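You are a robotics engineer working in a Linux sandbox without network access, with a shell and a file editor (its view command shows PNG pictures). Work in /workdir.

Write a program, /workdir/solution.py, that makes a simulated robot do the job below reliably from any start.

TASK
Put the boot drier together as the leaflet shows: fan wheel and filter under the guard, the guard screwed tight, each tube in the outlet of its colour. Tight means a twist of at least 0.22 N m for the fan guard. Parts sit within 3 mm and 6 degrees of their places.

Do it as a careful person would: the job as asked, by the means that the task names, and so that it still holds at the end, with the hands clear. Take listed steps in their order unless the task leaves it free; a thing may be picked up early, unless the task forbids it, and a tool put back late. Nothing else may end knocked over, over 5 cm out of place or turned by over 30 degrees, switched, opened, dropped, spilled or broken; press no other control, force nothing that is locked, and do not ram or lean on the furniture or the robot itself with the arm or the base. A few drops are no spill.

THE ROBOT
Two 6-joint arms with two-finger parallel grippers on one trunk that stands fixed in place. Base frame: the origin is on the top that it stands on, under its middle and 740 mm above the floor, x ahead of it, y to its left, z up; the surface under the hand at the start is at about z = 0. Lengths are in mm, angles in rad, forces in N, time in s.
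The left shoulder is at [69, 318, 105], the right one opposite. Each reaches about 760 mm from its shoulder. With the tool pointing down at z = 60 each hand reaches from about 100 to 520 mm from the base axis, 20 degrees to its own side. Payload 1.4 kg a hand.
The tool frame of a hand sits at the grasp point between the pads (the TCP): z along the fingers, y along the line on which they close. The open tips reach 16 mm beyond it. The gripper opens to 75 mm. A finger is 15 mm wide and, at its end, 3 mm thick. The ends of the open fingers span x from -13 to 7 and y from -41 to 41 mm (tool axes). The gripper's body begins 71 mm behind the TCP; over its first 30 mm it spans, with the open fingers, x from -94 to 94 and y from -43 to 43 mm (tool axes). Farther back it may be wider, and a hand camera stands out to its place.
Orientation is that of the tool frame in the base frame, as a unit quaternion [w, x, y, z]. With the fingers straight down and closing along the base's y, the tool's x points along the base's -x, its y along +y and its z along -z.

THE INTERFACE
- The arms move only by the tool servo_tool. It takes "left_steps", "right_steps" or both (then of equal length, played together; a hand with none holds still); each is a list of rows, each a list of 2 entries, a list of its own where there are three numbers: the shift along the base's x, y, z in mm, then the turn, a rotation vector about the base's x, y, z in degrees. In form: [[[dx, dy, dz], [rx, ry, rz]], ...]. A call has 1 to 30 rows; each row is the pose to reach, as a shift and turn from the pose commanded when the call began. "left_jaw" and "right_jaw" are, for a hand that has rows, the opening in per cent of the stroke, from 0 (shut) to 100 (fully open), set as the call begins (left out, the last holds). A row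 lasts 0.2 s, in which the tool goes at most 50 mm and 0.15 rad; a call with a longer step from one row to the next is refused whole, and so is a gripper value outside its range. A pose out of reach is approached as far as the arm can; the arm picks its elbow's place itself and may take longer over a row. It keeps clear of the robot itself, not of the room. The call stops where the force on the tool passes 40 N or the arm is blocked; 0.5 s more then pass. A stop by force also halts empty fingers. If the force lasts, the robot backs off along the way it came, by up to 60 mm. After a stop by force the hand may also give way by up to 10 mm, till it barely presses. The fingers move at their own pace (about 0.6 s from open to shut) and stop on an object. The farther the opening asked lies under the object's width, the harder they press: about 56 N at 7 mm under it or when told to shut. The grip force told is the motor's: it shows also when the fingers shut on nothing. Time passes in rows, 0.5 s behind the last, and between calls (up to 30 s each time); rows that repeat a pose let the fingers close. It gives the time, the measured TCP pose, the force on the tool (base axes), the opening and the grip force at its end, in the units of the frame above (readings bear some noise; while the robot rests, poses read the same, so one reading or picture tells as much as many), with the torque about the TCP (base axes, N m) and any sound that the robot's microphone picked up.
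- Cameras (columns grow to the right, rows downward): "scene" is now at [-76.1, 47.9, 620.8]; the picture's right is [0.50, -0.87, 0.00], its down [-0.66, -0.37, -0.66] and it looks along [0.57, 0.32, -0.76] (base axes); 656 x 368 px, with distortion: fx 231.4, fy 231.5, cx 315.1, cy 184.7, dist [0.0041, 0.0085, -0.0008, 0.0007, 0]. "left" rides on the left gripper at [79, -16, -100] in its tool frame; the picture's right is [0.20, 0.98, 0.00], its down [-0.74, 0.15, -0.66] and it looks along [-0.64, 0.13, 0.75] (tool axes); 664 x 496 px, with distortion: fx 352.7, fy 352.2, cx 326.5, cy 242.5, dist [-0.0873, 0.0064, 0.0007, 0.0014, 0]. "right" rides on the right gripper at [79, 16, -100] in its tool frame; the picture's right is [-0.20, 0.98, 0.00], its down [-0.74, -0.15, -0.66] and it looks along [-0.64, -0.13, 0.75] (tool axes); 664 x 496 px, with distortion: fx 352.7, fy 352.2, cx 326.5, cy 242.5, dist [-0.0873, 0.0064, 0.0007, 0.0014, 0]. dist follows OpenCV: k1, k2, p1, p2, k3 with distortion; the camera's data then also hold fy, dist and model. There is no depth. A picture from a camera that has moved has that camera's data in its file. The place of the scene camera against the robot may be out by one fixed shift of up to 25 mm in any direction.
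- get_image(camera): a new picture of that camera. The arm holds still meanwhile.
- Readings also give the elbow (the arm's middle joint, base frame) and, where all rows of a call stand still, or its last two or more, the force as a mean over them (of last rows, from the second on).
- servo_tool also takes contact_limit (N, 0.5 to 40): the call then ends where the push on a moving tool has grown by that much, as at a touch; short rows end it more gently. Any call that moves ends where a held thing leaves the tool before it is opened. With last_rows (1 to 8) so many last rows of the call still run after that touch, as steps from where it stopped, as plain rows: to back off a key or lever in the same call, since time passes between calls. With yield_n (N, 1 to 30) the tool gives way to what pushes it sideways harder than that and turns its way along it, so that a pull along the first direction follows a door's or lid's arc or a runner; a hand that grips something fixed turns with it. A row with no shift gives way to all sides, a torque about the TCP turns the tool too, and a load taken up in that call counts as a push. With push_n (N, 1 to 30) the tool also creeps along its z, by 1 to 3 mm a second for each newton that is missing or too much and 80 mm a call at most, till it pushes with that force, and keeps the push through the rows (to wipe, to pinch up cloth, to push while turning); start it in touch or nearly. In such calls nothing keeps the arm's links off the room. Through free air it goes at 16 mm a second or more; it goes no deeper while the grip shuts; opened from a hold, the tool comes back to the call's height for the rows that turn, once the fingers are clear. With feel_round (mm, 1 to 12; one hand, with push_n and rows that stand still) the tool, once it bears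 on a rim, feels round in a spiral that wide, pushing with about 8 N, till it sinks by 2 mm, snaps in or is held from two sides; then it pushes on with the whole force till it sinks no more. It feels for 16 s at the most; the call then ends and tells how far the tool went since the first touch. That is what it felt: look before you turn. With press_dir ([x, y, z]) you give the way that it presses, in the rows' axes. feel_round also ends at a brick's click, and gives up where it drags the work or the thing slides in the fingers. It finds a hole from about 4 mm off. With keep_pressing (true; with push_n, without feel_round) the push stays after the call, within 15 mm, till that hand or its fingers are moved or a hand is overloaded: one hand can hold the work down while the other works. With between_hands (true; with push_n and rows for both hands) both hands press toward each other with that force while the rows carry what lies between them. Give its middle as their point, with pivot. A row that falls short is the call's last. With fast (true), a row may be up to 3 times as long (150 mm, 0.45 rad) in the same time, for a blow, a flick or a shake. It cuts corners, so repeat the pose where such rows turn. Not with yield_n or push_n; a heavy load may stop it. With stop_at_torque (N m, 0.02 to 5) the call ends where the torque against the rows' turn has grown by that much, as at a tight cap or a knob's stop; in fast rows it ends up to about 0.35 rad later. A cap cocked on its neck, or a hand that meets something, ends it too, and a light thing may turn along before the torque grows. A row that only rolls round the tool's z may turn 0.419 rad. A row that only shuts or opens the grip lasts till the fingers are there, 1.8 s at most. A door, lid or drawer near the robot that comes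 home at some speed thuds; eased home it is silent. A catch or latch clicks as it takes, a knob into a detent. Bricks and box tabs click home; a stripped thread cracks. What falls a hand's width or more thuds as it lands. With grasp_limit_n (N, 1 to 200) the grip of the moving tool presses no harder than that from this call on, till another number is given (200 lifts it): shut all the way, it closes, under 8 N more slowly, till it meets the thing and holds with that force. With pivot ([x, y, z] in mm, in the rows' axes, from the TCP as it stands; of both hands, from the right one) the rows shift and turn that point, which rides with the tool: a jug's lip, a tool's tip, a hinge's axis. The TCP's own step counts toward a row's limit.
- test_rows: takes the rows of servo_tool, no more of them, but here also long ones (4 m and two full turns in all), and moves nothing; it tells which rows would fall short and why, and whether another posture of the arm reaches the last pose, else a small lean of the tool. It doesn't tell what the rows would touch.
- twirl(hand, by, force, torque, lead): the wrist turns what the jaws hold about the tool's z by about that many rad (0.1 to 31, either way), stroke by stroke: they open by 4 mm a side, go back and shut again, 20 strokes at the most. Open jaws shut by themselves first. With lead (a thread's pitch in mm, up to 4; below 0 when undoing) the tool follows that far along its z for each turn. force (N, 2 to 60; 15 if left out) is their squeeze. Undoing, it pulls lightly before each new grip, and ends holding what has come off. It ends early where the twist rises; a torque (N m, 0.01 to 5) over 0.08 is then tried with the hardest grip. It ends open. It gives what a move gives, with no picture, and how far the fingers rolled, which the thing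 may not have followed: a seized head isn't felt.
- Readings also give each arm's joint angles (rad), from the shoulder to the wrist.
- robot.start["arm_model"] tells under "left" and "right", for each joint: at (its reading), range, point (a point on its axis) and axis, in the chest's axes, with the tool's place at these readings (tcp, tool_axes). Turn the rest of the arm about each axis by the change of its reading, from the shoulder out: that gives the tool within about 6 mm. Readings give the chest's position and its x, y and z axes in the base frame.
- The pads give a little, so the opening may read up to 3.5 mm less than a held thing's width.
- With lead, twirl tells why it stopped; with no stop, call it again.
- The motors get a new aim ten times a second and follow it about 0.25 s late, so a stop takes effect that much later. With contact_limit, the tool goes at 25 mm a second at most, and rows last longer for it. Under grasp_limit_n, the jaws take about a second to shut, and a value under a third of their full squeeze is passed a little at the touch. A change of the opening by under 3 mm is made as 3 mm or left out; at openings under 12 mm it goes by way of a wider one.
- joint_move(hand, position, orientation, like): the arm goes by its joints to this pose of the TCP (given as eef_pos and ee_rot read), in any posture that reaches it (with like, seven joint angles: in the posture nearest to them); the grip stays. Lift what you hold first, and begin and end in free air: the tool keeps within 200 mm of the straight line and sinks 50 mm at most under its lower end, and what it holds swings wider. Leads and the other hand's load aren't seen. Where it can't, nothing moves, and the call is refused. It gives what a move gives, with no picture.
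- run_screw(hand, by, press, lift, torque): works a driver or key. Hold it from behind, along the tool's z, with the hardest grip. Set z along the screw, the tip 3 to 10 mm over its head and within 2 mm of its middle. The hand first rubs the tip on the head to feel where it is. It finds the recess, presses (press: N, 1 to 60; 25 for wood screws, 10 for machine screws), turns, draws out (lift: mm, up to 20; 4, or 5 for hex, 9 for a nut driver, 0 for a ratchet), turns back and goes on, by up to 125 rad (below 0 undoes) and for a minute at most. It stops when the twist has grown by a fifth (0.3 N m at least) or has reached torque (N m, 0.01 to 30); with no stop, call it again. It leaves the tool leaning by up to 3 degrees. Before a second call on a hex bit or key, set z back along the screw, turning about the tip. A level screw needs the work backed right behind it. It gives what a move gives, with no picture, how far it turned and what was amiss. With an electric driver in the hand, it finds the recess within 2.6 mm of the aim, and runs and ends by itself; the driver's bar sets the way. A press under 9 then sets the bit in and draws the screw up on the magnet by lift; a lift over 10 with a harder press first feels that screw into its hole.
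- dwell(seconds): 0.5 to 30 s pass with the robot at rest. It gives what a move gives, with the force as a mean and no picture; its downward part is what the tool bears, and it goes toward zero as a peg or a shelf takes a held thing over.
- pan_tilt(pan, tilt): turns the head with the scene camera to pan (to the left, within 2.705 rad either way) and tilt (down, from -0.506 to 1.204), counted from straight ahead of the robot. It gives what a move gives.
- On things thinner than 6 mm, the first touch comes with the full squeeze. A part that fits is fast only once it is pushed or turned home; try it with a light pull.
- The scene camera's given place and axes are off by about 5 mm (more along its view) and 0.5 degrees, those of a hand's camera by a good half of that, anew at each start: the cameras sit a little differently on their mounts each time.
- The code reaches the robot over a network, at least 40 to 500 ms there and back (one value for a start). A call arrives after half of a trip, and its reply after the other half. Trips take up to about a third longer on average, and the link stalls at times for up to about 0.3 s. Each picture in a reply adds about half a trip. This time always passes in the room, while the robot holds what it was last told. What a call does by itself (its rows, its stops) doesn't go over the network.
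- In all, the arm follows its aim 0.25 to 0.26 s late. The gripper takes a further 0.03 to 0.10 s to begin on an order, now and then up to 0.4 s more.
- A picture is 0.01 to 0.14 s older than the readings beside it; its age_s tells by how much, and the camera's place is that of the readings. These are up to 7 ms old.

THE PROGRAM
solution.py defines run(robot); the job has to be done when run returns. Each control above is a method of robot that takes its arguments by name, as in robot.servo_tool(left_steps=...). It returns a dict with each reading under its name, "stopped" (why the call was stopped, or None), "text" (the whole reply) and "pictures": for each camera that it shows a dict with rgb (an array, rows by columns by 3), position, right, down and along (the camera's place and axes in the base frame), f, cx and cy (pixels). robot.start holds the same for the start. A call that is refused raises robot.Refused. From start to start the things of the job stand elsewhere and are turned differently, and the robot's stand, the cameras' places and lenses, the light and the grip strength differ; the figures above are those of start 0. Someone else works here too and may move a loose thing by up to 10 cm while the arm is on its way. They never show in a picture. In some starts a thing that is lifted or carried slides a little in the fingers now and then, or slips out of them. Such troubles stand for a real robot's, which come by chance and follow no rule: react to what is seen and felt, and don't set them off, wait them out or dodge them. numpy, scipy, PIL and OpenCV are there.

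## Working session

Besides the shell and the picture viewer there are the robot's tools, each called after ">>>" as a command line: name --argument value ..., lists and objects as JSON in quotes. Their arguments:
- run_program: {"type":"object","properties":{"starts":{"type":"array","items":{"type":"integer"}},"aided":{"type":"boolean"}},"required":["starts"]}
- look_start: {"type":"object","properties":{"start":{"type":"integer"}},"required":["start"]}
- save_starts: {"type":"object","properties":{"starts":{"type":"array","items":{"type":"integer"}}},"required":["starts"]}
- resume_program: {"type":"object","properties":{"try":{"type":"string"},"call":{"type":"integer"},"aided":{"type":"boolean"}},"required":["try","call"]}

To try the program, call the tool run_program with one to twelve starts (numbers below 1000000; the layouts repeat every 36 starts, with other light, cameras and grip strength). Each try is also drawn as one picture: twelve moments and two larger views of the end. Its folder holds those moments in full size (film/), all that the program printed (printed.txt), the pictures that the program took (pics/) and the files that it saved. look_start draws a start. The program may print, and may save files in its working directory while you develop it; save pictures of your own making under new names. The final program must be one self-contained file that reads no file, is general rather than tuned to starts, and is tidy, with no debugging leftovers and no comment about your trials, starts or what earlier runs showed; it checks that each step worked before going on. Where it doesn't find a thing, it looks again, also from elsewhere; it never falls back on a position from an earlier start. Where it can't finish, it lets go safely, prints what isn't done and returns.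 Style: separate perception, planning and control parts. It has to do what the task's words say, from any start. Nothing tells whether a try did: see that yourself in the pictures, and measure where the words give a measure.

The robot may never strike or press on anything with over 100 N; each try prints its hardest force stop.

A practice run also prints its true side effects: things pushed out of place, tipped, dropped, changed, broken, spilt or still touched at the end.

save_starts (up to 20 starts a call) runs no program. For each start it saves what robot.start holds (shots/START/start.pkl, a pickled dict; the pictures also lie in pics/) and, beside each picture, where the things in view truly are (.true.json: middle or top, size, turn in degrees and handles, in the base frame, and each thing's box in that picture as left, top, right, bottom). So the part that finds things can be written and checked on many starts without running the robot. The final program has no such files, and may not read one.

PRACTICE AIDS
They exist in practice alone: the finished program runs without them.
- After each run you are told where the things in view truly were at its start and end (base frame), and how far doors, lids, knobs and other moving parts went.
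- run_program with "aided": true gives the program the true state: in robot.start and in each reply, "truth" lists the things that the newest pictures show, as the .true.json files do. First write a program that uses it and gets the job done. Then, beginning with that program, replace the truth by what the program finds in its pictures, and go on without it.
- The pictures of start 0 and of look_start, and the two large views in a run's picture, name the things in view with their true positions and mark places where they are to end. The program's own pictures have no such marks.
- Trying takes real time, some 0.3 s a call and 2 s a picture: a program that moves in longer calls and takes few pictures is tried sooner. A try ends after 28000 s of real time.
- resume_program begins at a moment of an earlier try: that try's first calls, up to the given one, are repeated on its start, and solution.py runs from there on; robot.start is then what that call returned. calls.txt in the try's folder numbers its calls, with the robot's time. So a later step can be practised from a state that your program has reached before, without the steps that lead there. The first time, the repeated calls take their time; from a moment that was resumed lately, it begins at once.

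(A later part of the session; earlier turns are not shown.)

```bash
cd /workdir && sed -n 1930,2451p solution.py
```

```text
        """Goes to a true tool pose, till a point of the tool is within limits along its axes."""
        if length(apply(tool, point) - apply(self.tool, point)) > 3:
            self.slide(tool)
        gain, before = np.full(3, 0.7), np.zeros(3)
        for patience in (1, 1, 1.2, 1.6, 2):
            miss = apply(tool, point) - apply(self.tool, point)
            if (abs(miss @ tool[:3, :3]) < patience * np.array(within)).all():
                break
            gain, before = np.where(miss * before < 0, 0.7 * gain, gain), miss
            self.steer(shifted(self.aim, gain * miss), 6, rest=2)

    def bear(self, rows, point):
        """Goes through true tool poses, pressing at a point of the tool with the force of each."""
        self.servo([self.aim_for(tool, force, point) for tool, force in rows])

    def stir(self, radius):
        """Spirals out to a radius and back, level."""
        radii = np.r_[np.linspace(1.2, radius, 24), np.linspace(radius, 0, 7)[1:]]
        self.servo([shifted(self.aim, r * compass(k * np.pi / 3.5)) for k, r in enumerate(radii)])

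    def come_to_rest(self):
        self._take(self.robot.dwell(seconds=0.7))

    def relax(self):
        """Stops pressing on whatever the hand touches."""
        self.steer(self.read, 6)

    def open(self, width):
        self.servo([self.aim], width)

    def shut(self, force):
        self.servo([self.aim], 0.0, grasp_limit_n=force)


# ======================================================================================
# Skills: moving about, looking for things and handling them
# ======================================================================================


class Scout:
    """Moves the working arm through free air and looks for things."""

    DRAWN_IN, LEANING_OUT = (-0.25, 1.3, 1.3, 0, 0), (0.25, 0.7, 1.4, 0, 0)
    BASE_VIEWS = ((0, 290, 0, 15), (-60, 260, 35, 15), (60, 260, -35, 15),
                  (0, 230, 0, 35), (90, 190, 25, 5), (-90, 190, -25, 5))

    def __init__(self, robot):
        self.robot, start = robot, robot.start
        arms = {}
        for name in HANDS:
            tool = pose(np.array(start["arm_model"][name]["tool_axes"]).T, start[name + "_eef_pos"])
            arms[name] = ArmModel(name, inverse(tool) @ View(start["pictures"][name]).told)
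        hands = {name: Hand(robot, arms[name]) for name in HANDS}
        self.world = World(arms, {name: hands[name].q for name in HANDS})
        self.first_view = view = self.world.scene_view(start["pictures"]["scene"])
        finds = Pattern(BASE).search(view, turned(pose()), np.zeros(2), 900)
        self.middle = finds[0][1][:3, 3] if finds else view.on_level(view.centre, 0)[0]
        name = min(HANDS, key=lambda name: length(self.middle - arm_foot(name)))
        self.hand, self.planner = hands[name], Planner(self.world, name)

    def picture(self, camera):
        self.hand.come_to_rest()
        return self.robot.get_image(camera=camera)["pictures"][camera]

    def view(self):
        return self.world.hand_view(self.picture(self.hand.name), self.hand.name, self.hand.width)

    def look(self):
        """Takes a picture with the hand camera; returns the things that show where they should."""
        world, load = self.world, self.world.load
        for wary in (True, False):
            view = self.view()
            if load:
                if self.hand.empty:
                    raise Mishap(f"the {load.thing.kind.name} has slipped out")
                load.measured = world.measure_load(view, self.hand.name)
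            seen = world.observe(view, self.hand.name, wary)
            if seen is not None:
                return seen

    def reach(self, q, width=None):
        """Goes to a posture, if there is one and a free way to it."""
        hand = self.hand
        route = None if q is None else self.planner.route(hand.q, q, max(width or 0, hand.width))
        if route:
            hand.follow(route, None if self.world.load else width)
        return bool(route)

    def go(self, tool, width=None):
        if not self.reach(self.planner.posture_near(tool), width):
            raise Mishap("the arm finds no free way")

    def glide(self, *tools, pace=15.0):
        """Goes straight through free air to the first of some tool poses that the arm gets near."""
        for tool in tools:
            q = self.planner.posture_near(tool)
            if q is not None:
                return self.hand.steer(forward(self.hand.name, q), pace)

    def face(self, point, distance, swing=0, tilt=5, clearance=20.0):
        """Turns the hand camera on a point if it can; swing and tilt are wishes in degrees."""
        q = self.planner.viewpoint(point, distance, swing * DEG, tilt * DEG, clearance)
        return self.reach(q, 75.0)

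    def withdraw(self):
        self.reach(np.r_[bearing(self.hand.name, self.middle), self.DRAWN_IN], 75.0)

    def overview(self, earlier=()):
        """A scene view without the arm, from pictures with it swung high to either side."""
        hand, views, inward = self.hand, list(earlier), MIRROR[self.hand.name]
        postures = (np.r_[bearing(hand.name, self.middle) - inward * 0.8, self.DRAWN_IN],
                    np.r_[inward * 1.1, self.LEANING_OUT])
        for q in sorted(postures, key=lambda q: abs(q[0] - hand.q[0])):
            if self.planner.clearance(q, 75.0, self.world.load) > 20:
                self.reach(q, 75.0)
            self.world.postures[hand.name] = hand.q
            views.insert(0, self.world.scene_view(self.picture("scene")))
        return merged(views)

    def get_bearings(self):
        """Finds the things, and the errors of the arm and its camera."""
        world, hand, views = self.world, self.hand, []
        self.glide(shifted(hand.tool, (340 - hand.tool[2, 3]) * UP), pace=25)
        world.survey(self.overview([self.first_view]))
        if world.unfound():
            world.survey(self.overview())
        if not world.things:
            raise Mishap("the blower base is nowhere to be seen")
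        for along, distance, swing, tilt in self.BASE_VIEWS:
            if self.face(apply(world.base.frame, (along, -20, DECK)), distance, swing, tilt):
                picture = self.picture(hand.name)
                views.append(View(picture))
                if len(views) in (1, 3):
                    hand.arm.mount = find_camera_mount(views, hand.arm.told_mount, hand.width)
                world.observe(world.hand_view(picture, hand.name, hand.width), hand.name)
                if world.unfound():
                    world.survey(world.scene_view(self.picture("scene")))
        if world.base not in world.seen_closely:
            self.relocate(world.base)
            raise Mishap("the hand camera does not find the blower base")

    def inspect(self, part, right=lambda part: True):
        """Looks at a part from one side after another; False if no look at it shows it right."""
        seen = missed = False
        for swing in (0, 45, -45):
            if self.face(part.middle, 185, swing, clearance=12):
                if part in self.look():
                    if right(part):
                        return True
                    seen = True
                missed |= part in self.world.missed
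        if missed and not seen:
            self.world.seen_closely.discard(part)
        return not (seen or missed)

    def relocate(self, carrier):
        """Looks whether the base or a rack has been moved."""
        self.world.resurvey(self.overview(), carrier)
        for distance in (290, 230):
            if self.face(carrier.middle, distance, tilt=15):
                self.look()

    def find(self, part):
        """Looks for a part: where it should be, then where its carrier is, then all round."""
        world = self.world
        if part in world.things and self.face(part.middle, 220, tilt=15) and part in self.look():
            return
        if part.carrier:
            world.jolt(part, 6.0)
            if self.inspect(part):
                return
            self.relocate(part.root)
            if self.inspect(part):
                return
        world.forget(part)
        for spot in self._likely_spots(part):
            if self.face(spot, 190) and world.seek(self.view(), part, spot):
                if self.inspect(part):
                    return
                world.forget(part)
        raise Mishap(f"the {part.kind.name} is nowhere to be seen")

    def _likely_spots(self, part):
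        """Where wider and wider looks may show a forgotten part, and where it was."""
        last = part.middle
        yield from self._glimpses(part.kind, last)
        yield last
        for guess in self.world.sightings(self.overview(), part.kind, last, 650)[:3]:
            yield from self._glimpses(part.kind, guess.middle)
        for swing, radius in itertools.product((0, 40, -40, 80, -80), (250, 500)):
            way = compass(bearing(self.hand.name, last) + swing * DEG)
            yield from self._glimpses(part.kind, level(arm_foot(self.hand.name)) + radius * way)

    def _glimpses(self, kind, spot):
        if not self.face(spot, 270):
            return []
        return [guess.middle for guess in self.world.sightings(self.view(), kind, spot, 300)[:1]]


class Fitter(Scout):
    """Takes parts up, puts them into their seats and turns them."""

    TIGHT = 0.55  # N m, with room for the friction in the reading

    def fetch(self, parts, seat):
        """Takes up the one of some parts that is easiest to bring to the seat."""
        world, planner = self.world, self.planner
        for _ in range(4):
            for part in parts:
                if part not in world.things or part not in world.seen_closely:
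                    self.find(part)
            grasps = [grasp for grasp in (planner.grasp(part, seat) for part in parts) if grasp]
            if grasps:
                return self.pick(min(grasps, key=lambda grasp: grasp.cost))
            grasp, frame = planner.regrasp(parts[0], seat)
            if grasp is None:
                break
            self.pick(grasp)
            self.put_down([frame])
        world.seen_closely.difference_update(parts)
        raise Mishap(f"the hand cannot get at the {seat.kind.name}")

    def grip(self, grasp):
        """Shuts the fingers on a part; returns how they hold it."""
        part, hand, world = grasp.part, self.hand, self.world
        self.go(backed_off(grasp.tool, 40), opening_for(grasp.width))
        world.jolt(part, 1.5)
        self.look()
        if part in world.missed:
            world.seen_closely.discard(part)
            raise Mishap(f"the {part.kind.name} is not where it was")
        self.glide(backed_off(grasp.tool, 28))
        hand.slide(grasp.tool, contact_limit=20)
        self.look()
        hand.settle(grasp.tool, (1.0, 1.2, 1.3))
        if length(difference(hand.tool, grasp.tool)[:3]) > 8:
            raise Mishap(f"the arm stops short of the {part.kind.name}")
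        hand.shut(40)
        if abs(hand.width - grasp.width + 1.5) > 4:
            world.seen_closely.discard(part)
            raise Mishap(f"the fingers missed the {part.kind.name}")
        return Load(part, squared_up(inverse(hand.tool) @ part.frame), grasp.width)

    def pick(self, grasp):
        self.world.load, lift = self.grip(grasp), free_lift(grasp.part)
        self.world.take_out(grasp.part)
        self.hand.slide(shifted(self.hand.tool, UP * lift), pace=6)
        self.look()

    def let_go(self, part):
        """Opens the fingers and draws them back from a part."""
        hand = self.hand
        hand.open(hand.width + (6 if part.kind is WHEEL else 15))
        up = shifted(hand.tool, 20 * UP)
        self.glide(up if part.kind is WHEEL else backed_off(hand.tool, 30), up, pace=8)

    def put_down(self, frames):
        """Sets the load down on the table, at the first of some frames that the arm can."""
        world, part = self.world, self.world.load.thing
        for frame in frames:
            tool = self.planner.set_down(world.load, frame)
            if tool is not None and self.reach(self.planner.posture(shifted(tool, 20 * UP))):
                self.hand.slide(tool, pace=3)
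                self.hand.bear([(tool, -force * UP) for force in (1, 2, 2, 1)], world.load.foot)
                world.load, part.frame = None, frame
                world.enter_loose(part)
                world.seen_closely.discard(part)
                self.let_go(part)
                return
        raise Mishap(f"there is no room to put the {part.kind.name} down")

    def let_down(self):
        """Lowers the load till it rests on whatever is under it, and lets go."""
        hand, load = self.hand, self.world.load
        height = apply(hand.tool @ load.in_tool, load.thing.kind.skin)[:, 2].min()
        with contextlib.suppress(Mishap):
            hand.slide(shifted(hand.tool, -height * UP), pace=5, contact_limit=10)
        self.world.load = None
        self.let_go(load.thing)

    def depth(self, seat):
        """How far the load's foot is above its home."""
        return seat.offset(apply(self.hand.tool, self.world.load.foot))[2]

    def line_up(self, seat):
        """Brings the load over its seat; returns how it is to go in."""
        hand, world, load = self.hand, self.world, self.world.load
        entry = self.planner.entry(seat, load)
        if entry is None:
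            load.measured = False
            raise Mishap(f"the hand cannot bring the {seat.kind.name} to its place")
        self.go(entry.above(entry.HOVER))
        drier = set(world.family(world.base))
        for _ in range(3):
            before = entry.above(4)
            if not drier & set(self.look()) and drier & world.missed:
                self.relocate(world.base)
                raise Mishap("the blower base is not where it was")
            hand.settle(entry.above(4), (2, 1, 2) if entry.cant else (0.7, 0.7, 1.5), load.foot)
            if length(difference(entry.above(4), before)[:3]) < 2.5:
                break
        return entry

    def insert(self, seat):
        """Puts the load into its seat and presses it home."""
        hand, entered = self.hand, seat.mouth - seat.home - 2.2
        entry = self.line_up(seat)
        foot = self.world.load.foot
        hand.bear(entry.sweep(), foot)
        if self.depth(seat) > entered:
            hand.stir(5)
        if self.depth(seat) > max(entered, 5.0):
            seat.misses += 1
            raise Mishap(f"the {seat.kind.name} stays on the rim")
        for force in (7, 12):
            hand.bear(entry.press(seat.home + self.depth(seat), force), foot)
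            if self.depth(seat) < 2.5:
                return
            hand.stir(3)

    def leave(self, seat):
        """Leaves the load in its seat, and checks that it sits there."""
        world, part = self.world, seat.part
        world.load = None
        part.frame, part.carrier = seat.frame(seat.home), seat.host
        world.jolt(seat.host, 1.5)
        world.enter_on(part, [0.8, 0.8, 2.0, 2 * DEG, 2 * DEG, 0])
        self.let_go(part)
        if not self.inspect(part, seat.holds):
            seat.misses += 1
            raise Mishap(f"the {seat.kind.name} does not sit in its place")

    def screw(self, seat, most, sense=1):
        """Turns the guard in, or with sense -1 out, by up to most, with new grips between.

        Returns whether it has ended because the twist stayed up.
        """
        hand, guard = self.hand, seat.part
        grasp = self.planner.grasp(guard, seat)
        if grasp is None:
            raise Mishap("the hand cannot get at the fan guard")
        foot = self.grip(grasp).foot
        axis = pose(at=guard.foot)
        hold = pose(turn_between(guard.axis, UP)) @ inverse(axis) @ grasp.tool
        last, first = self.planner.turning_range(axis, hold)[::sense]
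        lowest = seat.frame(GUARD_TIGHT)[2, 3] - axis[2, 3]
        angle, wound, twists = 0.0, 0.0, [0.0, 0.0]

        def rows(angles, force):
            sunk = shifted(axis, UP * max(-sense * wound * THREAD_LEAD, lowest))
            return [(sunk @ pose(rot_z(a)) @ hold, -force * UP) for a in angles]

        while min(twists[-2:]) < self.TIGHT and wound < most:
            step = 0.025 if twists[-1] > 0.35 else 0.14 if seat.wound > 10 else 0.42
            if sense * (angle - last) < step:
                hand.relax()
                hand.open(75.0)
                hand.bear(rows(np.linspace(angle, first, 30), 0), foot)
                hand.shut(40)
                angle = first
            angles = np.linspace(angle, angle - sense * step, int(step / 0.11) + 2)
            hand.bear(rows(angles[1:], 2.5), foot)
            angle, wound, seat.wound = angles[-1], wound + step, seat.wound + sense * step
            height = np.clip(GUARD_LOOSE - seat.wound * THREAD_LEAD, GUARD_TIGHT, GUARD_LOOSE)
            guard.frame = seat.frame(height)
            twists.append(hand.twist)
        hand.relax()
        self.world.jolt(guard, 8.0)
        self.world.enter_on(guard, [0.3, 0.3, 2.5, 2 * DEG, 2 * DEG, 0])
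        self.let_go(guard)
        return min(twists[-2:]) >= self.TIGHT

    def recover(self):
        """Gets the hand free after a mishap."""
        hand, world = self.hand, self.world
        self.planner.troubles.append(hand.q)
        world.jolt(world.base, 3.0)
        hand.relax()
        if world.load and hand.empty:
            part, foot, world.load = world.load.thing, apply(hand.tool, world.load.foot), None
            part.frame = pose(at=level(foot))
            world.perch(part, UP)
        if not world.load:
            hand.open(hand.width + 10)
        if self.planner.clearance(hand.q, hand.width, world.load) < 10:
            self.glide(shifted(hand.tool, 25 * UP), pace=6)


# ======================================================================================
# The job
# ======================================================================================


class Assembly:
    """Takes the leaflet's steps in their order, and checks each before the next."""

    TRIES = 7
    PARTS = (WHEEL, FILTER, GUARD, POT, POT, GLOVE_TUBE, GLOVE_TUBE, BOOT_TUBE, BOOT_TUBE,
             GLOVE_NOZZLE, GLOVE_NOZZLE, BOOT_NOZZLE, BOOT_NOZZLE)

    def __init__(self, robot):
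        self.fitter = Fitter(robot)
        self.world = self.fitter.world
        self.parts, self.filled, self.tight = [], [], False

    def persist(self, step, *arguments):
        """Tries a step till it works, freeing the hand after each mishap."""
        for attempt in range(1, self.TRIES + 1):
            try:
                if attempt > 1 and self.world.things:
                    self.fitter.recover()
                return step(*arguments)
            except Mishap:
                if attempt == self.TRIES:
                    raise

    def take_stock(self):
        """Lists the parts, and the spots of table that will come free."""
        world = self.world
        self.parts = [thing for thing in world.things if thing.kind.grips]
        spots = [level(part.foot) for part in self.parts if not part.carrier]
        self.fitter.planner.spots = [(a + b) / 2 for a, b
                                     in itertools.combinations_with_replacement(spots, 2)]
        for kind in set(self.PARTS):
            missing = self.PARTS.count(kind) - len(world.all_of(kind))
            self.parts += [Thing(kind, world.base.frame) for _ in range(missing)]

    def put_aside(self):
        self.fitter.put_down(self.fitter.planner.resting_places(self.world.load.thing))

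    def put_in(self, seat):
        fitter, world = self.fitter, self.world
        if world.load and not world.load.measured:
            self.put_aside()
        if not world.load:
            used = [other.part for other in self.filled]
            spare = [part for part in self.parts if part.kind is seat.kind and part not in used]
            fitter.fetch([seat.part] if seat.part else spare, seat)
        seat.part = world.load.thing
        fitter.insert(seat)
        fitter.leave(seat)

    def tighten(self, seat):
        """Screws the guard tight; if it binds early, undoes it and seats it anew."""
        fitter, guard = self.fitter, seat.part

        def down(_):
            return seat.holds(guard) and (seat.wound > 9 or seat.offset(guard.foot)[2] < -3.5)

        if guard not in self.world.seen_closely and not fitter.inspect(guard):
            fitter.relocate(self.world.base)
        if not fitter.screw(seat, 25):
            raise Mishap("the fan guard does not get tight")
        self.tight = fitter.inspect(guard, down)
        if not self.tight:
            fitter.screw(seat, seat.wound + 1, -1)
            seat.wound = 0.0
            self.persist(self.put_in, seat)
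            raise Mishap("the fan guard was askew on its thread")

    def fill(self, seat):
        self.persist(self.put_in, seat)
        self.filled.append(seat)
        return seat

    def check(self):
        """Looks once more at the parts that carry nothing, and puts back any that has come out."""
        for seat in list(self.filled):
            if seat.kind in (POT, GLOVE_NOZZLE, BOOT_NOZZLE):
                if not self.persist(self.fitter.inspect, seat.part, seat.holds):
                    self.filled.remove(seat)
                    self.fill(seat)

    def assemble(self):
        self.persist(self.fitter.get_bearings)
        self.take_stock()
        base, rim = self.world.base, WELL_TOP
        self.fill(Seat(WHEEL, base, WELL_AT, rim, SHAFT_TOP, DECK, 0))
        self.fill(Seat(FILTER, base, WELL_AT, rim, rim, rim - 4, 3 * DEG))
        thread = self.fill(Seat(GUARD, base, WELL_AT, rim + 8, rim + 8, GUARD_LOOSE, -3 * DEG))
        self.persist(self.tighten, thread)
        for at in SOCKETS_AT:
            self.fill(Seat(POT, base, at, SOCKET_TOP, SOCKET_TOP, DECK, 8 * DEG))
        tubes = [self.fill(Seat(kind, base, at, OUTLET_TOP, OUTLET_TOP, DECK, 8 * DEG)).part
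                 for kind, places in ((GLOVE_TUBE, GLOVE_OUTLETS_AT), (BOOT_TUBE, BOOT_OUTLETS_AT))
                 for at in places]
        for tube in tubes:
            kind, top = GLOVE_NOZZLE if tube.kind is GLOVE_TUBE else BOOT_NOZZLE, tube.kind.height
            self.fill(Seat(kind, tube, (0, 0), top, top, top - 16, 8 * DEG, top / 30))
        self.check()

    def clear_hand(self):
        if self.world.load:
            with contextlib.suppress(Mishap):
                self.put_aside()
        if self.world.load:
            self.fitter.let_down()
        self.fitter.withdraw()

    def undone(self):
        left = list(self.PARTS)
        for seat in self.filled:
            left.remove(seat.kind)
        return [kind.name for kind in left] + ([] if self.tight else ["tightening the guard"])

    def run(self):
        try:
            self.assemble()
        except Mishap as mishap:
            undone = ", ".join(self.undone()) or "the last check"
            print(f"Stopped because {mishap}. Not done: {undone}.")
            if self.world.things:
                with contextlib.suppress(Mishap):
                    self.fitter.recover()
        try:
            self.persist(self.clear_hand)
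        except Mishap as mishap:
            print(f"The hand could not be cleared because {mishap}.")


def run(robot):
    Assembly(robot).run()
```

>>> run_program --starts '[1020,1021,1022,1023,1024,1025,1026,1027,1028,1029,1030,1031]' --aided false

```text
start 1020: the program ran to its end; ended at 726 s after 423 calls; force stops 0; side effects: none; picture: runs/030_start1020/film.png
truly, at the start (base frame, mm): fan wheel middle [226.0, -200.0, 10.0], turned -43.0 degrees; air filter middle [334.0, -299.0, 6.0], turned -60.0 degrees; charcoal pot middle [195.0, -146.0, 15.0], turned -27.0 degrees; charcoal pot middle [388.0, -338.0, 15.0], turned -70.0 degrees; glove tube middle [149.0, 40.0, 45.0], turned -25.0 degrees; glove nozzle middle [596.0, -412.0, 42.0], turned -79.0 degrees; boot tube middle [182.0, 113.0, 60.0], turned -25.0 degrees; boot nozzle middle [674.0, -396.0, 37.0], turned -79.0 degrees; boot tube middle [246.0, 84.0, 60.0], turned -25.0 degrees; boot nozzle middle [688.0, -465.0, 37.0], turned -79.0 degrees; glove tube middle [212.0, 11.0, 45.0], turned -25.0 degrees; glove nozzle middle [610.0, -480.0, 42.0], turned -79.0 degrees; fan guard middle [261.0, -343.0, 10.0], turned -38.0 degrees; tube board middle [197.0, 62.0, 11.0], turned -25.0 degrees; leaflet middle [540.0, 58.0, 133.0], turned -55.0 degrees
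truly, at the end (base frame, mm): air filter middle [404.0, -205.0, 72.0], turned -34.0 degrees; charcoal pot middle [456.0, -305.0, 60.0], turned -82.0 degrees; charcoal pot middle [303.0, -152.0, 60.0], turned -33.0 degrees; glove tube middle [322.0, -88.0, 80.0], turned -65.0 degrees; glove nozzle middle [322.0, -88.0, 135.0], turned -34.0 degrees; boot tube middle [476.0, -241.0, 95.0], turned -94.0 degrees; boot nozzle middle [368.0, -132.0, 160.0], turned -44.0 degrees; boot tube middle [367.0, -132.0, 95.0], turned -65.0 degrees; boot nozzle middle [476.0, -241.0, 160.0], turned -65.0 degrees; glove tube middle [521.0, -285.0, 80.0], turned -82.0 degrees; glove nozzle middle [521.0, -285.0, 135.0], turned -53.0 degrees; fan guard middle [403.0, -205.0, 71.0], turned -15.0 degrees; tube board middle [197.0, 62.0, 11.0], turned -25.0 degrees; blower base middle [403.0, -205.0, 35.0], turned -45.0 degrees; leaflet middle [540.0, 58.0, 133.0], turned -55.0 degrees

start 1021: the program ran to its end; ended at 1110 s after 565 calls; force stops 1, the hardest at 40 N; side effects: none; picture: runs/030_start1021/film.png
truly, at the start (base frame, mm): fan wheel middle [402.0, 382.0, 10.0], turned -159.0 degrees; air filter middle [370.0, 280.0, 6.0], turned -131.0 degrees; charcoal pot middle [567.0, 403.0, 15.0], turned -146.0 degrees; charcoal pot middle [296.0, 307.0, 15.0], turned -163.0 degrees; glove tube middle [774.0, 444.0, 45.0], turned -155.0 degrees; glove nozzle middle [148.0, 81.0, 42.0], turned -123.0 degrees; boot tube middle [808.0, 371.0, 60.0], turned -155.0 degrees; boot nozzle middle [215.0, 37.0, 37.0], turned -123.0 degrees; boot tube middle [744.0, 342.0, 60.0], turned -155.0 degrees; boot nozzle middle [176.0, -21.0, 37.0], turned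 -123.0 degrees; glove tube middle [710.0, 414.0, 45.0], turned -155.0 degrees; glove nozzle middle [109.0, 23.0, 42.0], turned -123.0 degrees; fan guard middle [293.0, 217.0, 10.0], turned -128.0 degrees; nozzle holder middle [162.0, 30.0, 11.0], turned -123.0 degrees; leaflet middle [701.0, 31.0, 133.0], turned -137.0 degrees
truly, at the end (base frame, mm): air filter middle [467.0, 198.0, 72.0], turned -147.0 degrees; charcoal pot middle [367.0, 145.0, 60.0], turned 173.0 degrees; glove tube middle [386.0, 80.0, 80.0], turned 153.0 degrees; glove nozzle middle [148.0, 81.0, 42.0], turned -123.0 degrees; boot tube middle [431.0, 125.0, 95.0], turned 175.0 degrees; boot nozzle middle [215.0, 37.0, 37.0], turned -123.0 degrees; boot tube middle [540.0, 234.0, 95.0], turned -147.0 degrees; boot nozzle middle [176.0, -21.0, 37.0], turned -123.0 degrees; glove tube middle [584.0, 279.0, 80.0], turned -160.0 degrees; glove nozzle middle [297.0, 305.0, 36.0], turned 17.0 degrees; fan guard middle [467.0, 198.0, 71.0], turned -136.0 degrees; blower base middle [467.0, 198.0, 35.0], turned -135.0 degrees; nozzle holder middle [162.0, 30.0, 11.0], turned -123.0 degrees; leaflet middle [701.0, 31.0, 133.0], turned -137.0 degrees
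Stopped because the glove nozzle stays on the rim. Not done: glove nozzle, glove nozzle, boot nozzle, boot nozzle.

start 1022: the program ran to its end; ended at 719 s after 441 calls; force stops 0; side effects: none; picture: runs/030_start1022/film.png
truly, at the start (base frame, mm): fan wheel middle [390.0, 404.0, 10.0], turned -153.0 degrees; air filter middle [346.0, 324.0, 6.0], turned -140.0 degrees; charcoal pot middle [343.0, 447.0, 15.0], turned -140.0 degrees; charcoal pot middle [240.0, 352.0, 15.0], turned -167.0 degrees; glove tube middle [650.0, 572.0, 45.0], turned -159.0 degrees; glove nozzle middle [196.0, 55.0, 42.0], turned -117.0 degrees; boot tube middle [678.0, 497.0, 60.0], turned -159.0 degrees; boot nozzle middle [268.0, 19.0, 37.0], turned -117.0 degrees; boot tube middle [613.0, 473.0, 60.0], turned -159.0 degrees; boot nozzle middle [236.0, -44.0, 37.0], turned -117.0 degrees; glove tube middle [584.0, 547.0, 45.0], turned -159.0 degrees; glove nozzle middle [165.0, -8.0, 42.0], turned -117.0 degrees; fan guard middle [272.0, 272.0, 10.0], turned -133.0 degrees; leaflet middle [534.0, -16.0, 133.0], turned -126.0 degrees; nozzle holder middle [216.0, 5.0, 11.0], turned -117.0 degrees
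truly, at the end (base frame, mm): air filter middle [431.0, 234.0, 72.0], turned -155.0 degrees; charcoal pot middle [485.0, 333.0, 60.0], turned -163.0 degrees; charcoal pot middle [332.0, 181.0, 60.0], turned 155.0 degrees; glove tube middle [351.0, 117.0, 80.0], turned 147.0 degrees; glove nozzle middle [550.0, 314.0, 135.0], turned -56.0 degrees; boot tube middle [397.0, 161.0, 95.0], turned 153.0 degrees; boot nozzle middle [504.0, 270.0, 160.0], turned -55.0 degrees; boot tube middle [504.0, 270.0, 95.0], turned 173.0 degrees; boot nozzle middle [397.0, 161.0, 160.0], turned -76.0 degrees; glove tube middle [549.0, 314.0, 80.0], turned 177.0 degrees; glove nozzle middle [351.0, 117.0, 135.0], turned -85.0 degrees; fan guard middle [432.0, 234.0, 71.0], turned -138.0 degrees; leaflet middle [534.0, -16.0, 133.0], turned -126.0 degrees; blower base middle [432.0, 234.0, 35.0], turned -135.0 degrees; nozzle holder middle [216.0, 6.0, 11.0], turned -117.0 degrees

start 1023: the program ran to its end; ended at 763 s after 446 calls; force stops 0; side effects: none; picture: runs/030_start1023/film.png
truly, at the start (base frame, mm): fan wheel middle [313.0, 365.0, 10.0], turned -116.0 degrees; air filter middle [353.0, 302.0, 6.0], turned -132.0 degrees; charcoal pot middle [504.0, 432.0, 15.0], turned -141.0 degrees; charcoal pot middle [213.0, 331.0, 15.0], turned -169.0 degrees; glove tube middle [551.0, 605.0, 45.0], turned -137.0 degrees; glove nozzle middle [220.0, 87.0, 42.0], turned -143.0 degrees; boot tube middle [606.0, 546.0, 60.0], turned -137.0 degrees; boot nozzle middle [268.0, 23.0, 37.0], turned -143.0 degrees; boot tube middle [555.0, 498.0, 60.0], turned -137.0 degrees; boot nozzle middle [212.0, -19.0, 37.0], turned -143.0 degrees; glove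 tube middle [500.0, 557.0, 45.0], turned -137.0 degrees; glove nozzle middle [164.0, 45.0, 42.0], turned -143.0 degrees; fan guard middle [279.0, 262.0, 10.0], turned -149.0 degrees; leaflet middle [571.0, -96.0, 133.0], turned -133.0 degrees; nozzle holder middle [216.0, 34.0, 11.0], turned -143.0 degrees; tube board middle [553.0, 551.0, 11.0], turned -137.0 degrees
truly, at the end (base frame, mm): air filter middle [432.0, 233.0, 72.0], turned -128.0 degrees; charcoal pot middle [484.0, 333.0, 60.0], turned 176.0 degrees; charcoal pot middle [331.0, 180.0, 60.0], turned 130.0 degrees; glove tube middle [350.0, 117.0, 80.0], turned 153.0 degrees; glove nozzle middle [549.0, 314.0, 135.0], turned -86.0 degrees; boot tube middle [395.0, 161.0, 95.0], turned 175.0 degrees; boot nozzle middle [505.0, 270.0, 160.0], turned -95.0 degrees; boot tube middle [505.0, 269.0, 95.0], turned -165.0 degrees; boot nozzle middle [395.0, 161.0, 160.0], turned -105.0 degrees; glove tube middle [548.0, 314.0, 80.0], turned -171.0 degrees; glove nozzle middle [350.0, 117.0, 135.0], turned -117.0 degrees; fan guard middle [432.0, 233.0, 71.0], turned -163.0 degrees; blower base middle [432.0, 233.0, 35.0], turned -135.0 degrees; leaflet middle [571.0, -96.0, 133.0], turned -133.0 degrees; nozzle holder middle [216.0, 34.0, 11.0], turned -143.0 degrees

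start 1024: the program ran to its end; ended at 824 s after 445 calls; force stops 0; side effects: none; picture: runs/030_start1024/film.png
truly, at the start (base frame, mm): fan wheel middle [451.0, 405.0, 10.0], turned -149.0 degrees; air filter middle [323.0, 354.0, 6.0], turned -109.0 degrees; charcoal pot middle [369.0, 420.0, 15.0], turned -134.0 degrees; charcoal pot middle [276.0, 83.0, 15.0], turned -134.0 degrees; glove tube middle [604.0, 556.0, 45.0], turned -168.0 degrees; glove nozzle middle [104.0, 164.0, 42.0], turned -142.0 degrees; boot tube middle [620.0, 478.0, 60.0], turned -168.0 degrees; boot nozzle middle [153.0, 101.0, 37.0], turned -142.0 degrees; boot tube middle [552.0, 463.0, 60.0], turned -168.0 degrees; boot nozzle middle [97.0, 58.0, 37.0], turned -142.0 degrees; glove tube middle [535.0, 542.0, 45.0], turned -168.0 degrees; glove nozzle middle [48.0, 121.0, 42.0], turned -142.0 degrees; fan guard middle [260.0, 249.0, 10.0], turned -150.0 degrees; leaflet middle [645.0, 38.0, 133.0], turned -152.0 degrees; tube board middle [578.0, 510.0, 11.0], turned -168.0 degrees
truly, at the end (base frame, mm): air filter middle [432.0, 233.0, 72.0], turned -128.0 degrees; charcoal pot middle [485.0, 333.0, 60.0], turned -152.0 degrees; charcoal pot middle [332.0, 180.0, 60.0], turned -115.0 degrees; glove tube middle [350.0, 115.0, 80.0], turned 116.0 degrees; glove nozzle middle [350.0, 115.0, 135.0], turned -165.0 degrees; boot tube middle [395.0, 161.0, 95.0], turned 148.0 degrees; boot nozzle middle [395.0, 162.0, 160.0], turned -125.0 degrees; boot tube middle [505.0, 270.0, 95.0], turned 165.0 degrees; boot nozzle middle [504.0, 270.0, 160.0], turned -46.0 degrees; glove tube middle [549.0, 314.0, 80.0], turned 164.0 degrees; glove nozzle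 middle [549.0, 314.0, 135.0], turned -115.0 degrees; fan guard middle [432.0, 234.0, 71.0], turned -158.0 degrees; blower base middle [432.0, 234.0, 35.0], turned -135.0 degrees; leaflet middle [645.0, 38.0, 133.0], turned -152.0 degrees; nozzle holder middle [101.0, 111.0, 11.0], turned -142.0 degrees

start 1025: the program ran to its end; ended at 710 s after 433 calls; force stops 0; side effects: none; picture: runs/030_start1025/film.png
truly, at the start (base frame, mm): fan wheel middle [414.0, 378.0, 10.0], turned -107.0 degrees; air filter middle [324.0, 356.0, 6.0], turned -123.0 degrees; charcoal pot middle [333.0, 449.0, 15.0], turned -95.0 degrees; charcoal pot middle [192.0, 183.0, 15.0], turned -118.0 degrees; glove tube middle [644.0, 585.0, 45.0], turned -167.0 degrees; glove nozzle middle [141.0, 111.0, 42.0], turned -135.0 degrees; boot tube middle [662.0, 507.0, 60.0], turned -167.0 degrees; boot nozzle middle [198.0, 55.0, 37.0], turned -135.0 degrees; boot tube middle [594.0, 491.0, 60.0], turned -167.0 degrees; boot nozzle middle [149.0, 5.0, 37.0], turned -135.0 degrees; glove tube middle [576.0, 569.0, 45.0], turned -167.0 degrees; glove nozzle middle [92.0, 61.0, 42.0], turned -135.0 degrees; fan guard middle [302.0, 258.0, 10.0], turned -130.0 degrees; leaflet middle [571.0, -81.0, 133.0], turned -128.0 degrees; nozzle holder middle [145.0, 58.0, 11.0], turned -135.0 degrees
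truly, at the end (base frame, mm): air filter middle [432.0, 234.0, 72.0], turned -147.0 degrees; charcoal pot middle [484.0, 333.0, 60.0], turned -118.0 degrees; charcoal pot middle [332.0, 181.0, 60.0], turned -96.0 degrees; glove tube middle [351.0, 117.0, 80.0], turned 147.0 degrees; glove nozzle middle [350.0, 117.0, 135.0], turned -105.0 degrees; boot tube middle [395.0, 161.0, 95.0], turned 146.0 degrees; boot nozzle middle [395.0, 161.0, 160.0], turned -95.0 degrees; boot tube middle [504.0, 269.0, 95.0], turned 166.0 degrees; boot nozzle middle [504.0, 270.0, 160.0], turned -45.0 degrees; glove tube middle [549.0, 314.0, 80.0], turned 177.0 degrees; glove nozzle middle [548.0, 314.0, 135.0], turned -45.0 degrees; fan guard middle [432.0, 233.0, 71.0], turned -112.0 degrees; blower base middle [432.0, 233.0, 35.0], turned -135.0 degrees; leaflet middle [571.0, -81.0, 133.0], turned -128.0 degrees; nozzle holder middle [145.0, 58.0, 11.0], turned -135.0 degrees

start 1026: the program ran to its end; ended at 957 s after 518 calls; force stops 0; side effects: none; picture: runs/030_start1026/film.png
truly, at the start (base frame, mm): fan wheel middle [321.0, 386.0, 10.0], turned -122.0 degrees; air filter middle [342.0, 295.0, 6.0], turned -133.0 degrees; charcoal pot middle [429.0, 442.0, 15.0], turned -131.0 degrees; charcoal pot middle [254.0, 196.0, 15.0], turned -130.0 degrees; glove tube middle [525.0, 587.0, 45.0], turned -107.0 degrees; glove nozzle middle [111.0, 178.0, 42.0], turned -141.0 degrees; boot tube middle [602.0, 563.0, 60.0], turned -107.0 degrees; boot nozzle middle [162.0, 116.0, 37.0], turned -141.0 degrees; boot tube middle [581.0, 496.0, 60.0], turned -107.0 degrees; boot nozzle middle [107.0, 72.0, 37.0], turned -141.0 degrees; glove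 tube middle [505.0, 520.0, 45.0], turned -107.0 degrees; glove nozzle middle [57.0, 134.0, 42.0], turned -141.0 degrees; fan guard middle [238.0, 285.0, 10.0], turned -157.0 degrees; blower base middle [431.0, 233.0, 35.0], turned -135.0 degrees; tube board middle [553.0, 542.0, 11.0], turned -107.0 degrees; leaflet middle [610.0, 9.0, 133.0], turned -155.0 degrees
truly, at the end (base frame, mm): air filter middle [432.0, 233.0, 72.0], turned -130.0 degrees; charcoal pot middle [485.0, 333.0, 60.0], turned -142.0 degrees; charcoal pot middle [332.0, 181.0, 60.0], turned -132.0 degrees; glove tube middle [351.0, 117.0, 80.0], turned -170.0 degrees; glove nozzle middle [351.0, 117.0, 135.0], turned 165.0 degrees; boot tube middle [395.0, 161.0, 95.0], turned -158.0 degrees; boot nozzle middle [396.0, 161.0, 160.0], turned -125.0 degrees; boot tube middle [505.0, 270.0, 95.0], turned -135.0 degrees; boot nozzle middle [505.0, 270.0, 160.0], turned -46.0 degrees; glove tube middle [549.0, 313.0, 80.0], turned -128.0 degrees; glove nozzle middle [550.0, 313.0, 135.0], turned -125.0 degrees; fan guard middle [432.0, 233.0, 71.0], turned 169.0 degrees; blower base middle [432.0, 233.0, 35.0], turned -135.0 degrees; leaflet middle [610.0, 9.0, 133.0], turned -155.0 degrees; nozzle holder middle [109.0, 125.0, 11.0], turned -141.0 degrees

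start 1027: the program ran to its end; ended at 726 s after 445 calls; force stops 0; side effects: none; picture: runs/030_start1027/film.png
truly, at the start (base frame, mm): fan wheel middle [425.0, 424.0, 10.0], turned -133.0 degrees; air filter middle [328.0, 329.0, 6.0], turned -100.0 degrees; charcoal pot middle [323.0, 463.0, 15.0], turned -125.0 degrees; charcoal pot middle [187.0, 204.0, 15.0], turned -154.0 degrees; glove tube middle [569.0, 535.0, 45.0], turned -139.0 degrees; glove nozzle middle [171.0, 113.0, 42.0], turned -140.0 degrees; boot tube middle [621.0, 474.0, 60.0], turned -139.0 degrees; boot nozzle middle [222.0, 52.0, 37.0], turned -140.0 degrees; boot tube middle [568.0, 429.0, 60.0], turned -139.0 degrees; boot nozzle middle [169.0, 6.0, 37.0], turned -140.0 degrees; glove tube middle [516.0, 490.0, 45.0], turned -139.0 degrees; glove nozzle middle [117.0, 68.0, 42.0], turned -140.0 degrees; fan guard middle [239.0, 280.0, 10.0], turned -121.0 degrees; tube board middle [569.0, 482.0, 11.0], turned -139.0 degrees; leaflet middle [607.0, 68.0, 133.0], turned -122.0 degrees; nozzle holder middle [170.0, 60.0, 11.0], turned -140.0 degrees
truly, at the end (base frame, mm): air filter middle [432.0, 233.0, 72.0], turned -107.0 degrees; charcoal pot middle [485.0, 333.0, 60.0], turned -149.0 degrees; charcoal pot middle [332.0, 180.0, 60.0], turned -162.0 degrees; glove tube middle [350.0, 117.0, 80.0], turned 153.0 degrees; glove nozzle middle [350.0, 117.0, 135.0], turned -115.0 degrees; boot tube middle [395.0, 161.0, 95.0], turned -179.0 degrees; boot nozzle middle [395.0, 161.0, 160.0], turned -106.0 degrees; boot tube middle [505.0, 270.0, 95.0], turned -154.0 degrees; boot nozzle middle [505.0, 270.0, 160.0], turned -54.0 degrees; glove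 tube middle [549.0, 314.0, 80.0], turned -155.0 degrees; glove nozzle middle [549.0, 314.0, 135.0], turned -55.0 degrees; fan guard middle [431.0, 233.0, 71.0], turned -143.0 degrees; blower base middle [431.0, 233.0, 35.0], turned -135.0 degrees; nozzle holder middle [169.0, 60.0, 11.0], turned -140.0 degrees; leaflet middle [607.0, 68.0, 133.0], turned -122.0 degrees

start 1028: the program ran to its end; ended at 733 s after 452 calls; force stops 0; side effects: none; picture: runs/030_start1028/film.png
truly, at the start (base frame, mm): fan wheel middle [397.0, 410.0, 10.0], turned -151.0 degrees; air filter middle [342.0, 349.0, 6.0], turned -126.0 degrees; charcoal pot middle [506.0, 454.0, 15.0], turned -125.0 degrees; charcoal pot middle [178.0, 210.0, 15.0], turned -136.0 degrees; glove tube middle [631.0, 519.0, 45.0], turned -123.0 degrees; glove nozzle middle [203.0, 73.0, 42.0], turned -117.0 degrees; boot nozzle middle [274.0, 37.0, 37.0], turned -117.0 degrees; boot tube middle [660.0, 416.0, 60.0], turned -123.0 degrees; boot nozzle middle [243.0, -26.0, 37.0], turned -117.0 degrees; glove tube middle [593.0, 460.0, 45.0], turned -123.0 degrees; glove nozzle middle [171.0, 10.0, 42.0], turned -117.0 degrees; fan guard middle [262.0, 261.0, 10.0], turned -157.0 degrees; blower base middle [431.0, 233.0, 35.0], turned -135.0 degrees; leaflet middle [534.0, 19.0, 133.0], turned -139.0 degrees; tube board middle [646.0, 467.0, 11.0], turned -123.0 degrees; nozzle holder middle [223.0, 24.0, 11.0], turned -117.0 degrees
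truly, at the end (base frame, mm): air filter middle [432.0, 233.0, 72.0], turned -150.0 degrees; charcoal pot middle [484.0, 333.0, 60.0], turned -131.0 degrees; charcoal pot middle [332.0, 180.0, 60.0], turned -151.0 degrees; glove tube middle [351.0, 116.0, 80.0], turned -177.0 degrees; glove nozzle middle [549.0, 315.0, 135.0], turned -55.0 degrees; boot tube middle [395.0, 161.0, 95.0], turned -171.0 degrees; boot nozzle middle [395.0, 162.0, 160.0], turned -95.0 degrees; boot tube middle [504.0, 270.0, 95.0], turned -135.0 degrees; boot nozzle middle [504.0, 271.0, 160.0], turned -45.0 degrees; glove tube middle [549.0, 314.0, 80.0], turned -147.0 degrees; glove nozzle middle [351.0, 116.0, 135.0], turned -85.0 degrees; fan guard middle [431.0, 233.0, 71.0], turned -171.0 degrees; blower base middle [431.0, 233.0, 35.0], turned -135.0 degrees; leaflet middle [534.0, 19.0, 133.0], turned -139.0 degrees; nozzle holder middle [223.0, 24.0, 11.0], turned -117.0 degrees

start 1029: the program ran to its end; ended at 811 s after 442 calls; force stops 0; side effects: none; picture: runs/030_start1029/film.png
truly, at the start (base frame, mm): fan wheel middle [528.0, -293.0, 10.0], turned 140.0 degrees; air filter middle [481.0, -199.0, 6.0], turned 155.0 degrees; charcoal pot middle [611.0, -225.0, 15.0], turned 162.0 degrees; charcoal pot middle [383.0, -68.0, 15.0], turned 137.0 degrees; glove tube middle [622.0, -522.0, 45.0], turned 159.0 degrees; glove nozzle middle [226.0, -36.0, 42.0], turned 148.0 degrees; boot tube middle [594.0, -597.0, 60.0], turned 159.0 degrees; boot nozzle middle [183.0, -104.0, 37.0], turned 148.0 degrees; boot tube middle [528.0, -572.0, 60.0], turned 159.0 degrees; boot nozzle middle [124.0, -66.0, 37.0], turned 148.0 degrees;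 glove tube middle [556.0, -498.0, 45.0], turned 159.0 degrees; glove nozzle middle [167.0, 1.0, 42.0], turned 148.0 degrees; fan guard middle [437.0, -101.0, 10.0], turned 130.0 degrees; blower base middle [375.0, -290.0, 35.0], turned 135.0 degrees; leaflet middle [253.0, -561.0, 133.0], turned 137.0 degrees; tube board middle [575.0, -547.0, 11.0], turned 159.0 degrees
truly, at the end (base frame, mm): charcoal pot middle [322.0, -190.0, 60.0], turned 179.0 degrees; charcoal pot middle [474.0, -343.0, 60.0], turned 97.0 degrees; glove tube middle [257.0, -210.0, 80.0], turned -94.0 degrees; glove nozzle middle [454.0, -407.0, 135.0], turned 75.0 degrees; boot tube middle [302.0, -254.0, 95.0], turned -107.0 degrees; boot nozzle middle [302.0, -254.0, 160.0], turned 105.0 degrees; boot tube middle [410.0, -363.0, 95.0], turned -177.0 degrees; boot nozzle middle [410.0, -363.0, 160.0], turned 45.0 degrees; glove tube middle [455.0, -407.0, 80.0], turned 168.0 degrees; glove nozzle middle [257.0, -210.0, 135.0], turned 95.0 degrees; fan guard middle [375.0, -290.0, 71.0], turned 99.0 degrees; blower base middle [375.0, -290.0, 35.0], turned 135.0 degrees; leaflet middle [253.0, -561.0, 133.0], turned 137.0 degrees; nozzle holder middle [175.0, -52.0, 11.0], turned 148.0 degrees

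start 1030: the program ran to its end; ended at 722 s after 440 calls; force stops 0; side effects: none; picture: runs/030_start1030/film.png
truly, at the start (base frame, mm): fan wheel middle [346.0, 403.0, 10.0], turned -108.0 degrees; air filter middle [356.0, 308.0, 6.0], turned -138.0 degrees; charcoal pot middle [460.0, 415.0, 15.0], turned -117.0 degrees; charcoal pot middle [301.0, 238.0, 15.0], turned -127.0 degrees; glove tube middle [745.0, 476.0, 45.0], turned -152.0 degrees; glove nozzle middle [107.0, 149.0, 42.0], turned -131.0 degrees; boot tube middle [782.0, 405.0, 60.0], turned -152.0 degrees; boot nozzle middle [166.0, 96.0, 37.0], turned -131.0 degrees; boot tube middle [720.0, 372.0, 60.0], turned -152.0 degrees; boot nozzle middle [120.0, 43.0, 37.0], turned -131.0 degrees; glove tube middle [683.0, 443.0, 45.0], turned -152.0 degrees; glove nozzle middle [60.0, 96.0, 42.0], turned -131.0 degrees; fan guard middle [256.0, 297.0, 10.0], turned -136.0 degrees; leaflet middle [567.0, 39.0, 133.0], turned -131.0 degrees
truly, at the end (base frame, mm): air filter middle [432.0, 233.0, 72.0], turned -124.0 degrees; charcoal pot middle [485.0, 333.0, 60.0], turned -132.0 degrees; charcoal pot middle [332.0, 180.0, 60.0], turned -126.0 degrees; glove tube middle [350.0, 116.0, 80.0], turned 119.0 degrees; glove nozzle middle [350.0, 116.0, 135.0], turned 175.0 degrees; boot tube middle [396.0, 160.0, 95.0], turned 153.0 degrees; boot nozzle middle [397.0, 160.0, 160.0], turned -95.0 degrees; boot tube middle [504.0, 269.0, 95.0], turned -135.0 degrees; boot nozzle middle [504.0, 269.0, 160.0], turned -45.0 degrees; glove tube middle [549.0, 313.0, 80.0], turned -136.0 degrees; glove nozzle middle [549.0, 313.0, 135.0], turned -95.0 degrees; fan guard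 middle [432.0, 233.0, 71.0], turned -162.0 degrees; blower base middle [432.0, 233.0, 35.0], turned -135.0 degrees; leaflet middle [567.0, 39.0, 133.0], turned -131.0 degrees; nozzle holder middle [113.0, 96.0, 11.0], turned -131.0 degrees

start 1031: the program ran to its end; ended at 809 s after 435 calls; force stops 0; side effects: none; picture: runs/030_start1031/film.png
truly, at the start (base frame, mm): fan wheel middle [447.0, 350.0, 10.0], turned -137.0 degrees; air filter middle [389.0, 300.0, 6.0], turned -122.0 degrees; charcoal pot middle [464.0, 422.0, 15.0], turned -130.0 degrees; charcoal pot middle [252.0, 111.0, 15.0], turned -107.0 degrees; glove tube middle [626.0, 502.0, 45.0], turned -118.0 degrees; glove nozzle middle [169.0, 58.0, 42.0], turned -142.0 degrees; boot tube middle [696.0, 464.0, 60.0], turned -118.0 degrees; boot nozzle middle [219.0, -5.0, 37.0], turned -142.0 degrees; boot tube middle [664.0, 402.0, 60.0], turned -118.0 degrees; boot nozzle middle [164.0, -48.0, 37.0], turned -142.0 degrees; glove tube middle [593.0, 440.0, 45.0], turned -118.0 degrees; glove nozzle middle [114.0, 15.0, 42.0], turned -142.0 degrees; fan guard middle [278.0, 239.0, 10.0], turned -155.0 degrees; blower base middle [467.0, 198.0, 35.0], turned -135.0 degrees; tube board middle [645.0, 452.0, 11.0], turned -118.0 degrees; leaflet middle [712.0, 116.0, 133.0], turned -132.0 degrees
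truly, at the end (base frame, mm): air filter middle [468.0, 198.0, 72.0], turned -145.0 degrees; charcoal pot middle [367.0, 145.0, 60.0], turned -174.0 degrees; charcoal pot middle [520.0, 298.0, 60.0], turned -60.0 degrees; glove tube middle [386.0, 81.0, 80.0], turned -171.0 degrees; glove nozzle middle [387.0, 81.0, 135.0], turned -115.0 degrees; boot tube middle [431.0, 125.0, 95.0], turned -157.0 degrees; boot nozzle middle [540.0, 234.0, 160.0], turned -65.0 degrees; boot tube middle [540.0, 235.0, 95.0], turned -135.0 degrees; boot nozzle middle [432.0, 125.0, 160.0], turned -95.0 degrees; glove tube middle [583.0, 279.0, 80.0], turned -135.0 degrees; glove nozzle middle [584.0, 279.0, 135.0], turned -55.0 degrees; fan guard middle [467.0, 198.0, 71.0], turned -155.0 degrees; blower base middle [467.0, 198.0, 35.0], turned -135.0 degrees; nozzle holder middle [167.0, 5.0, 11.0], turned -142.0 degrees
```

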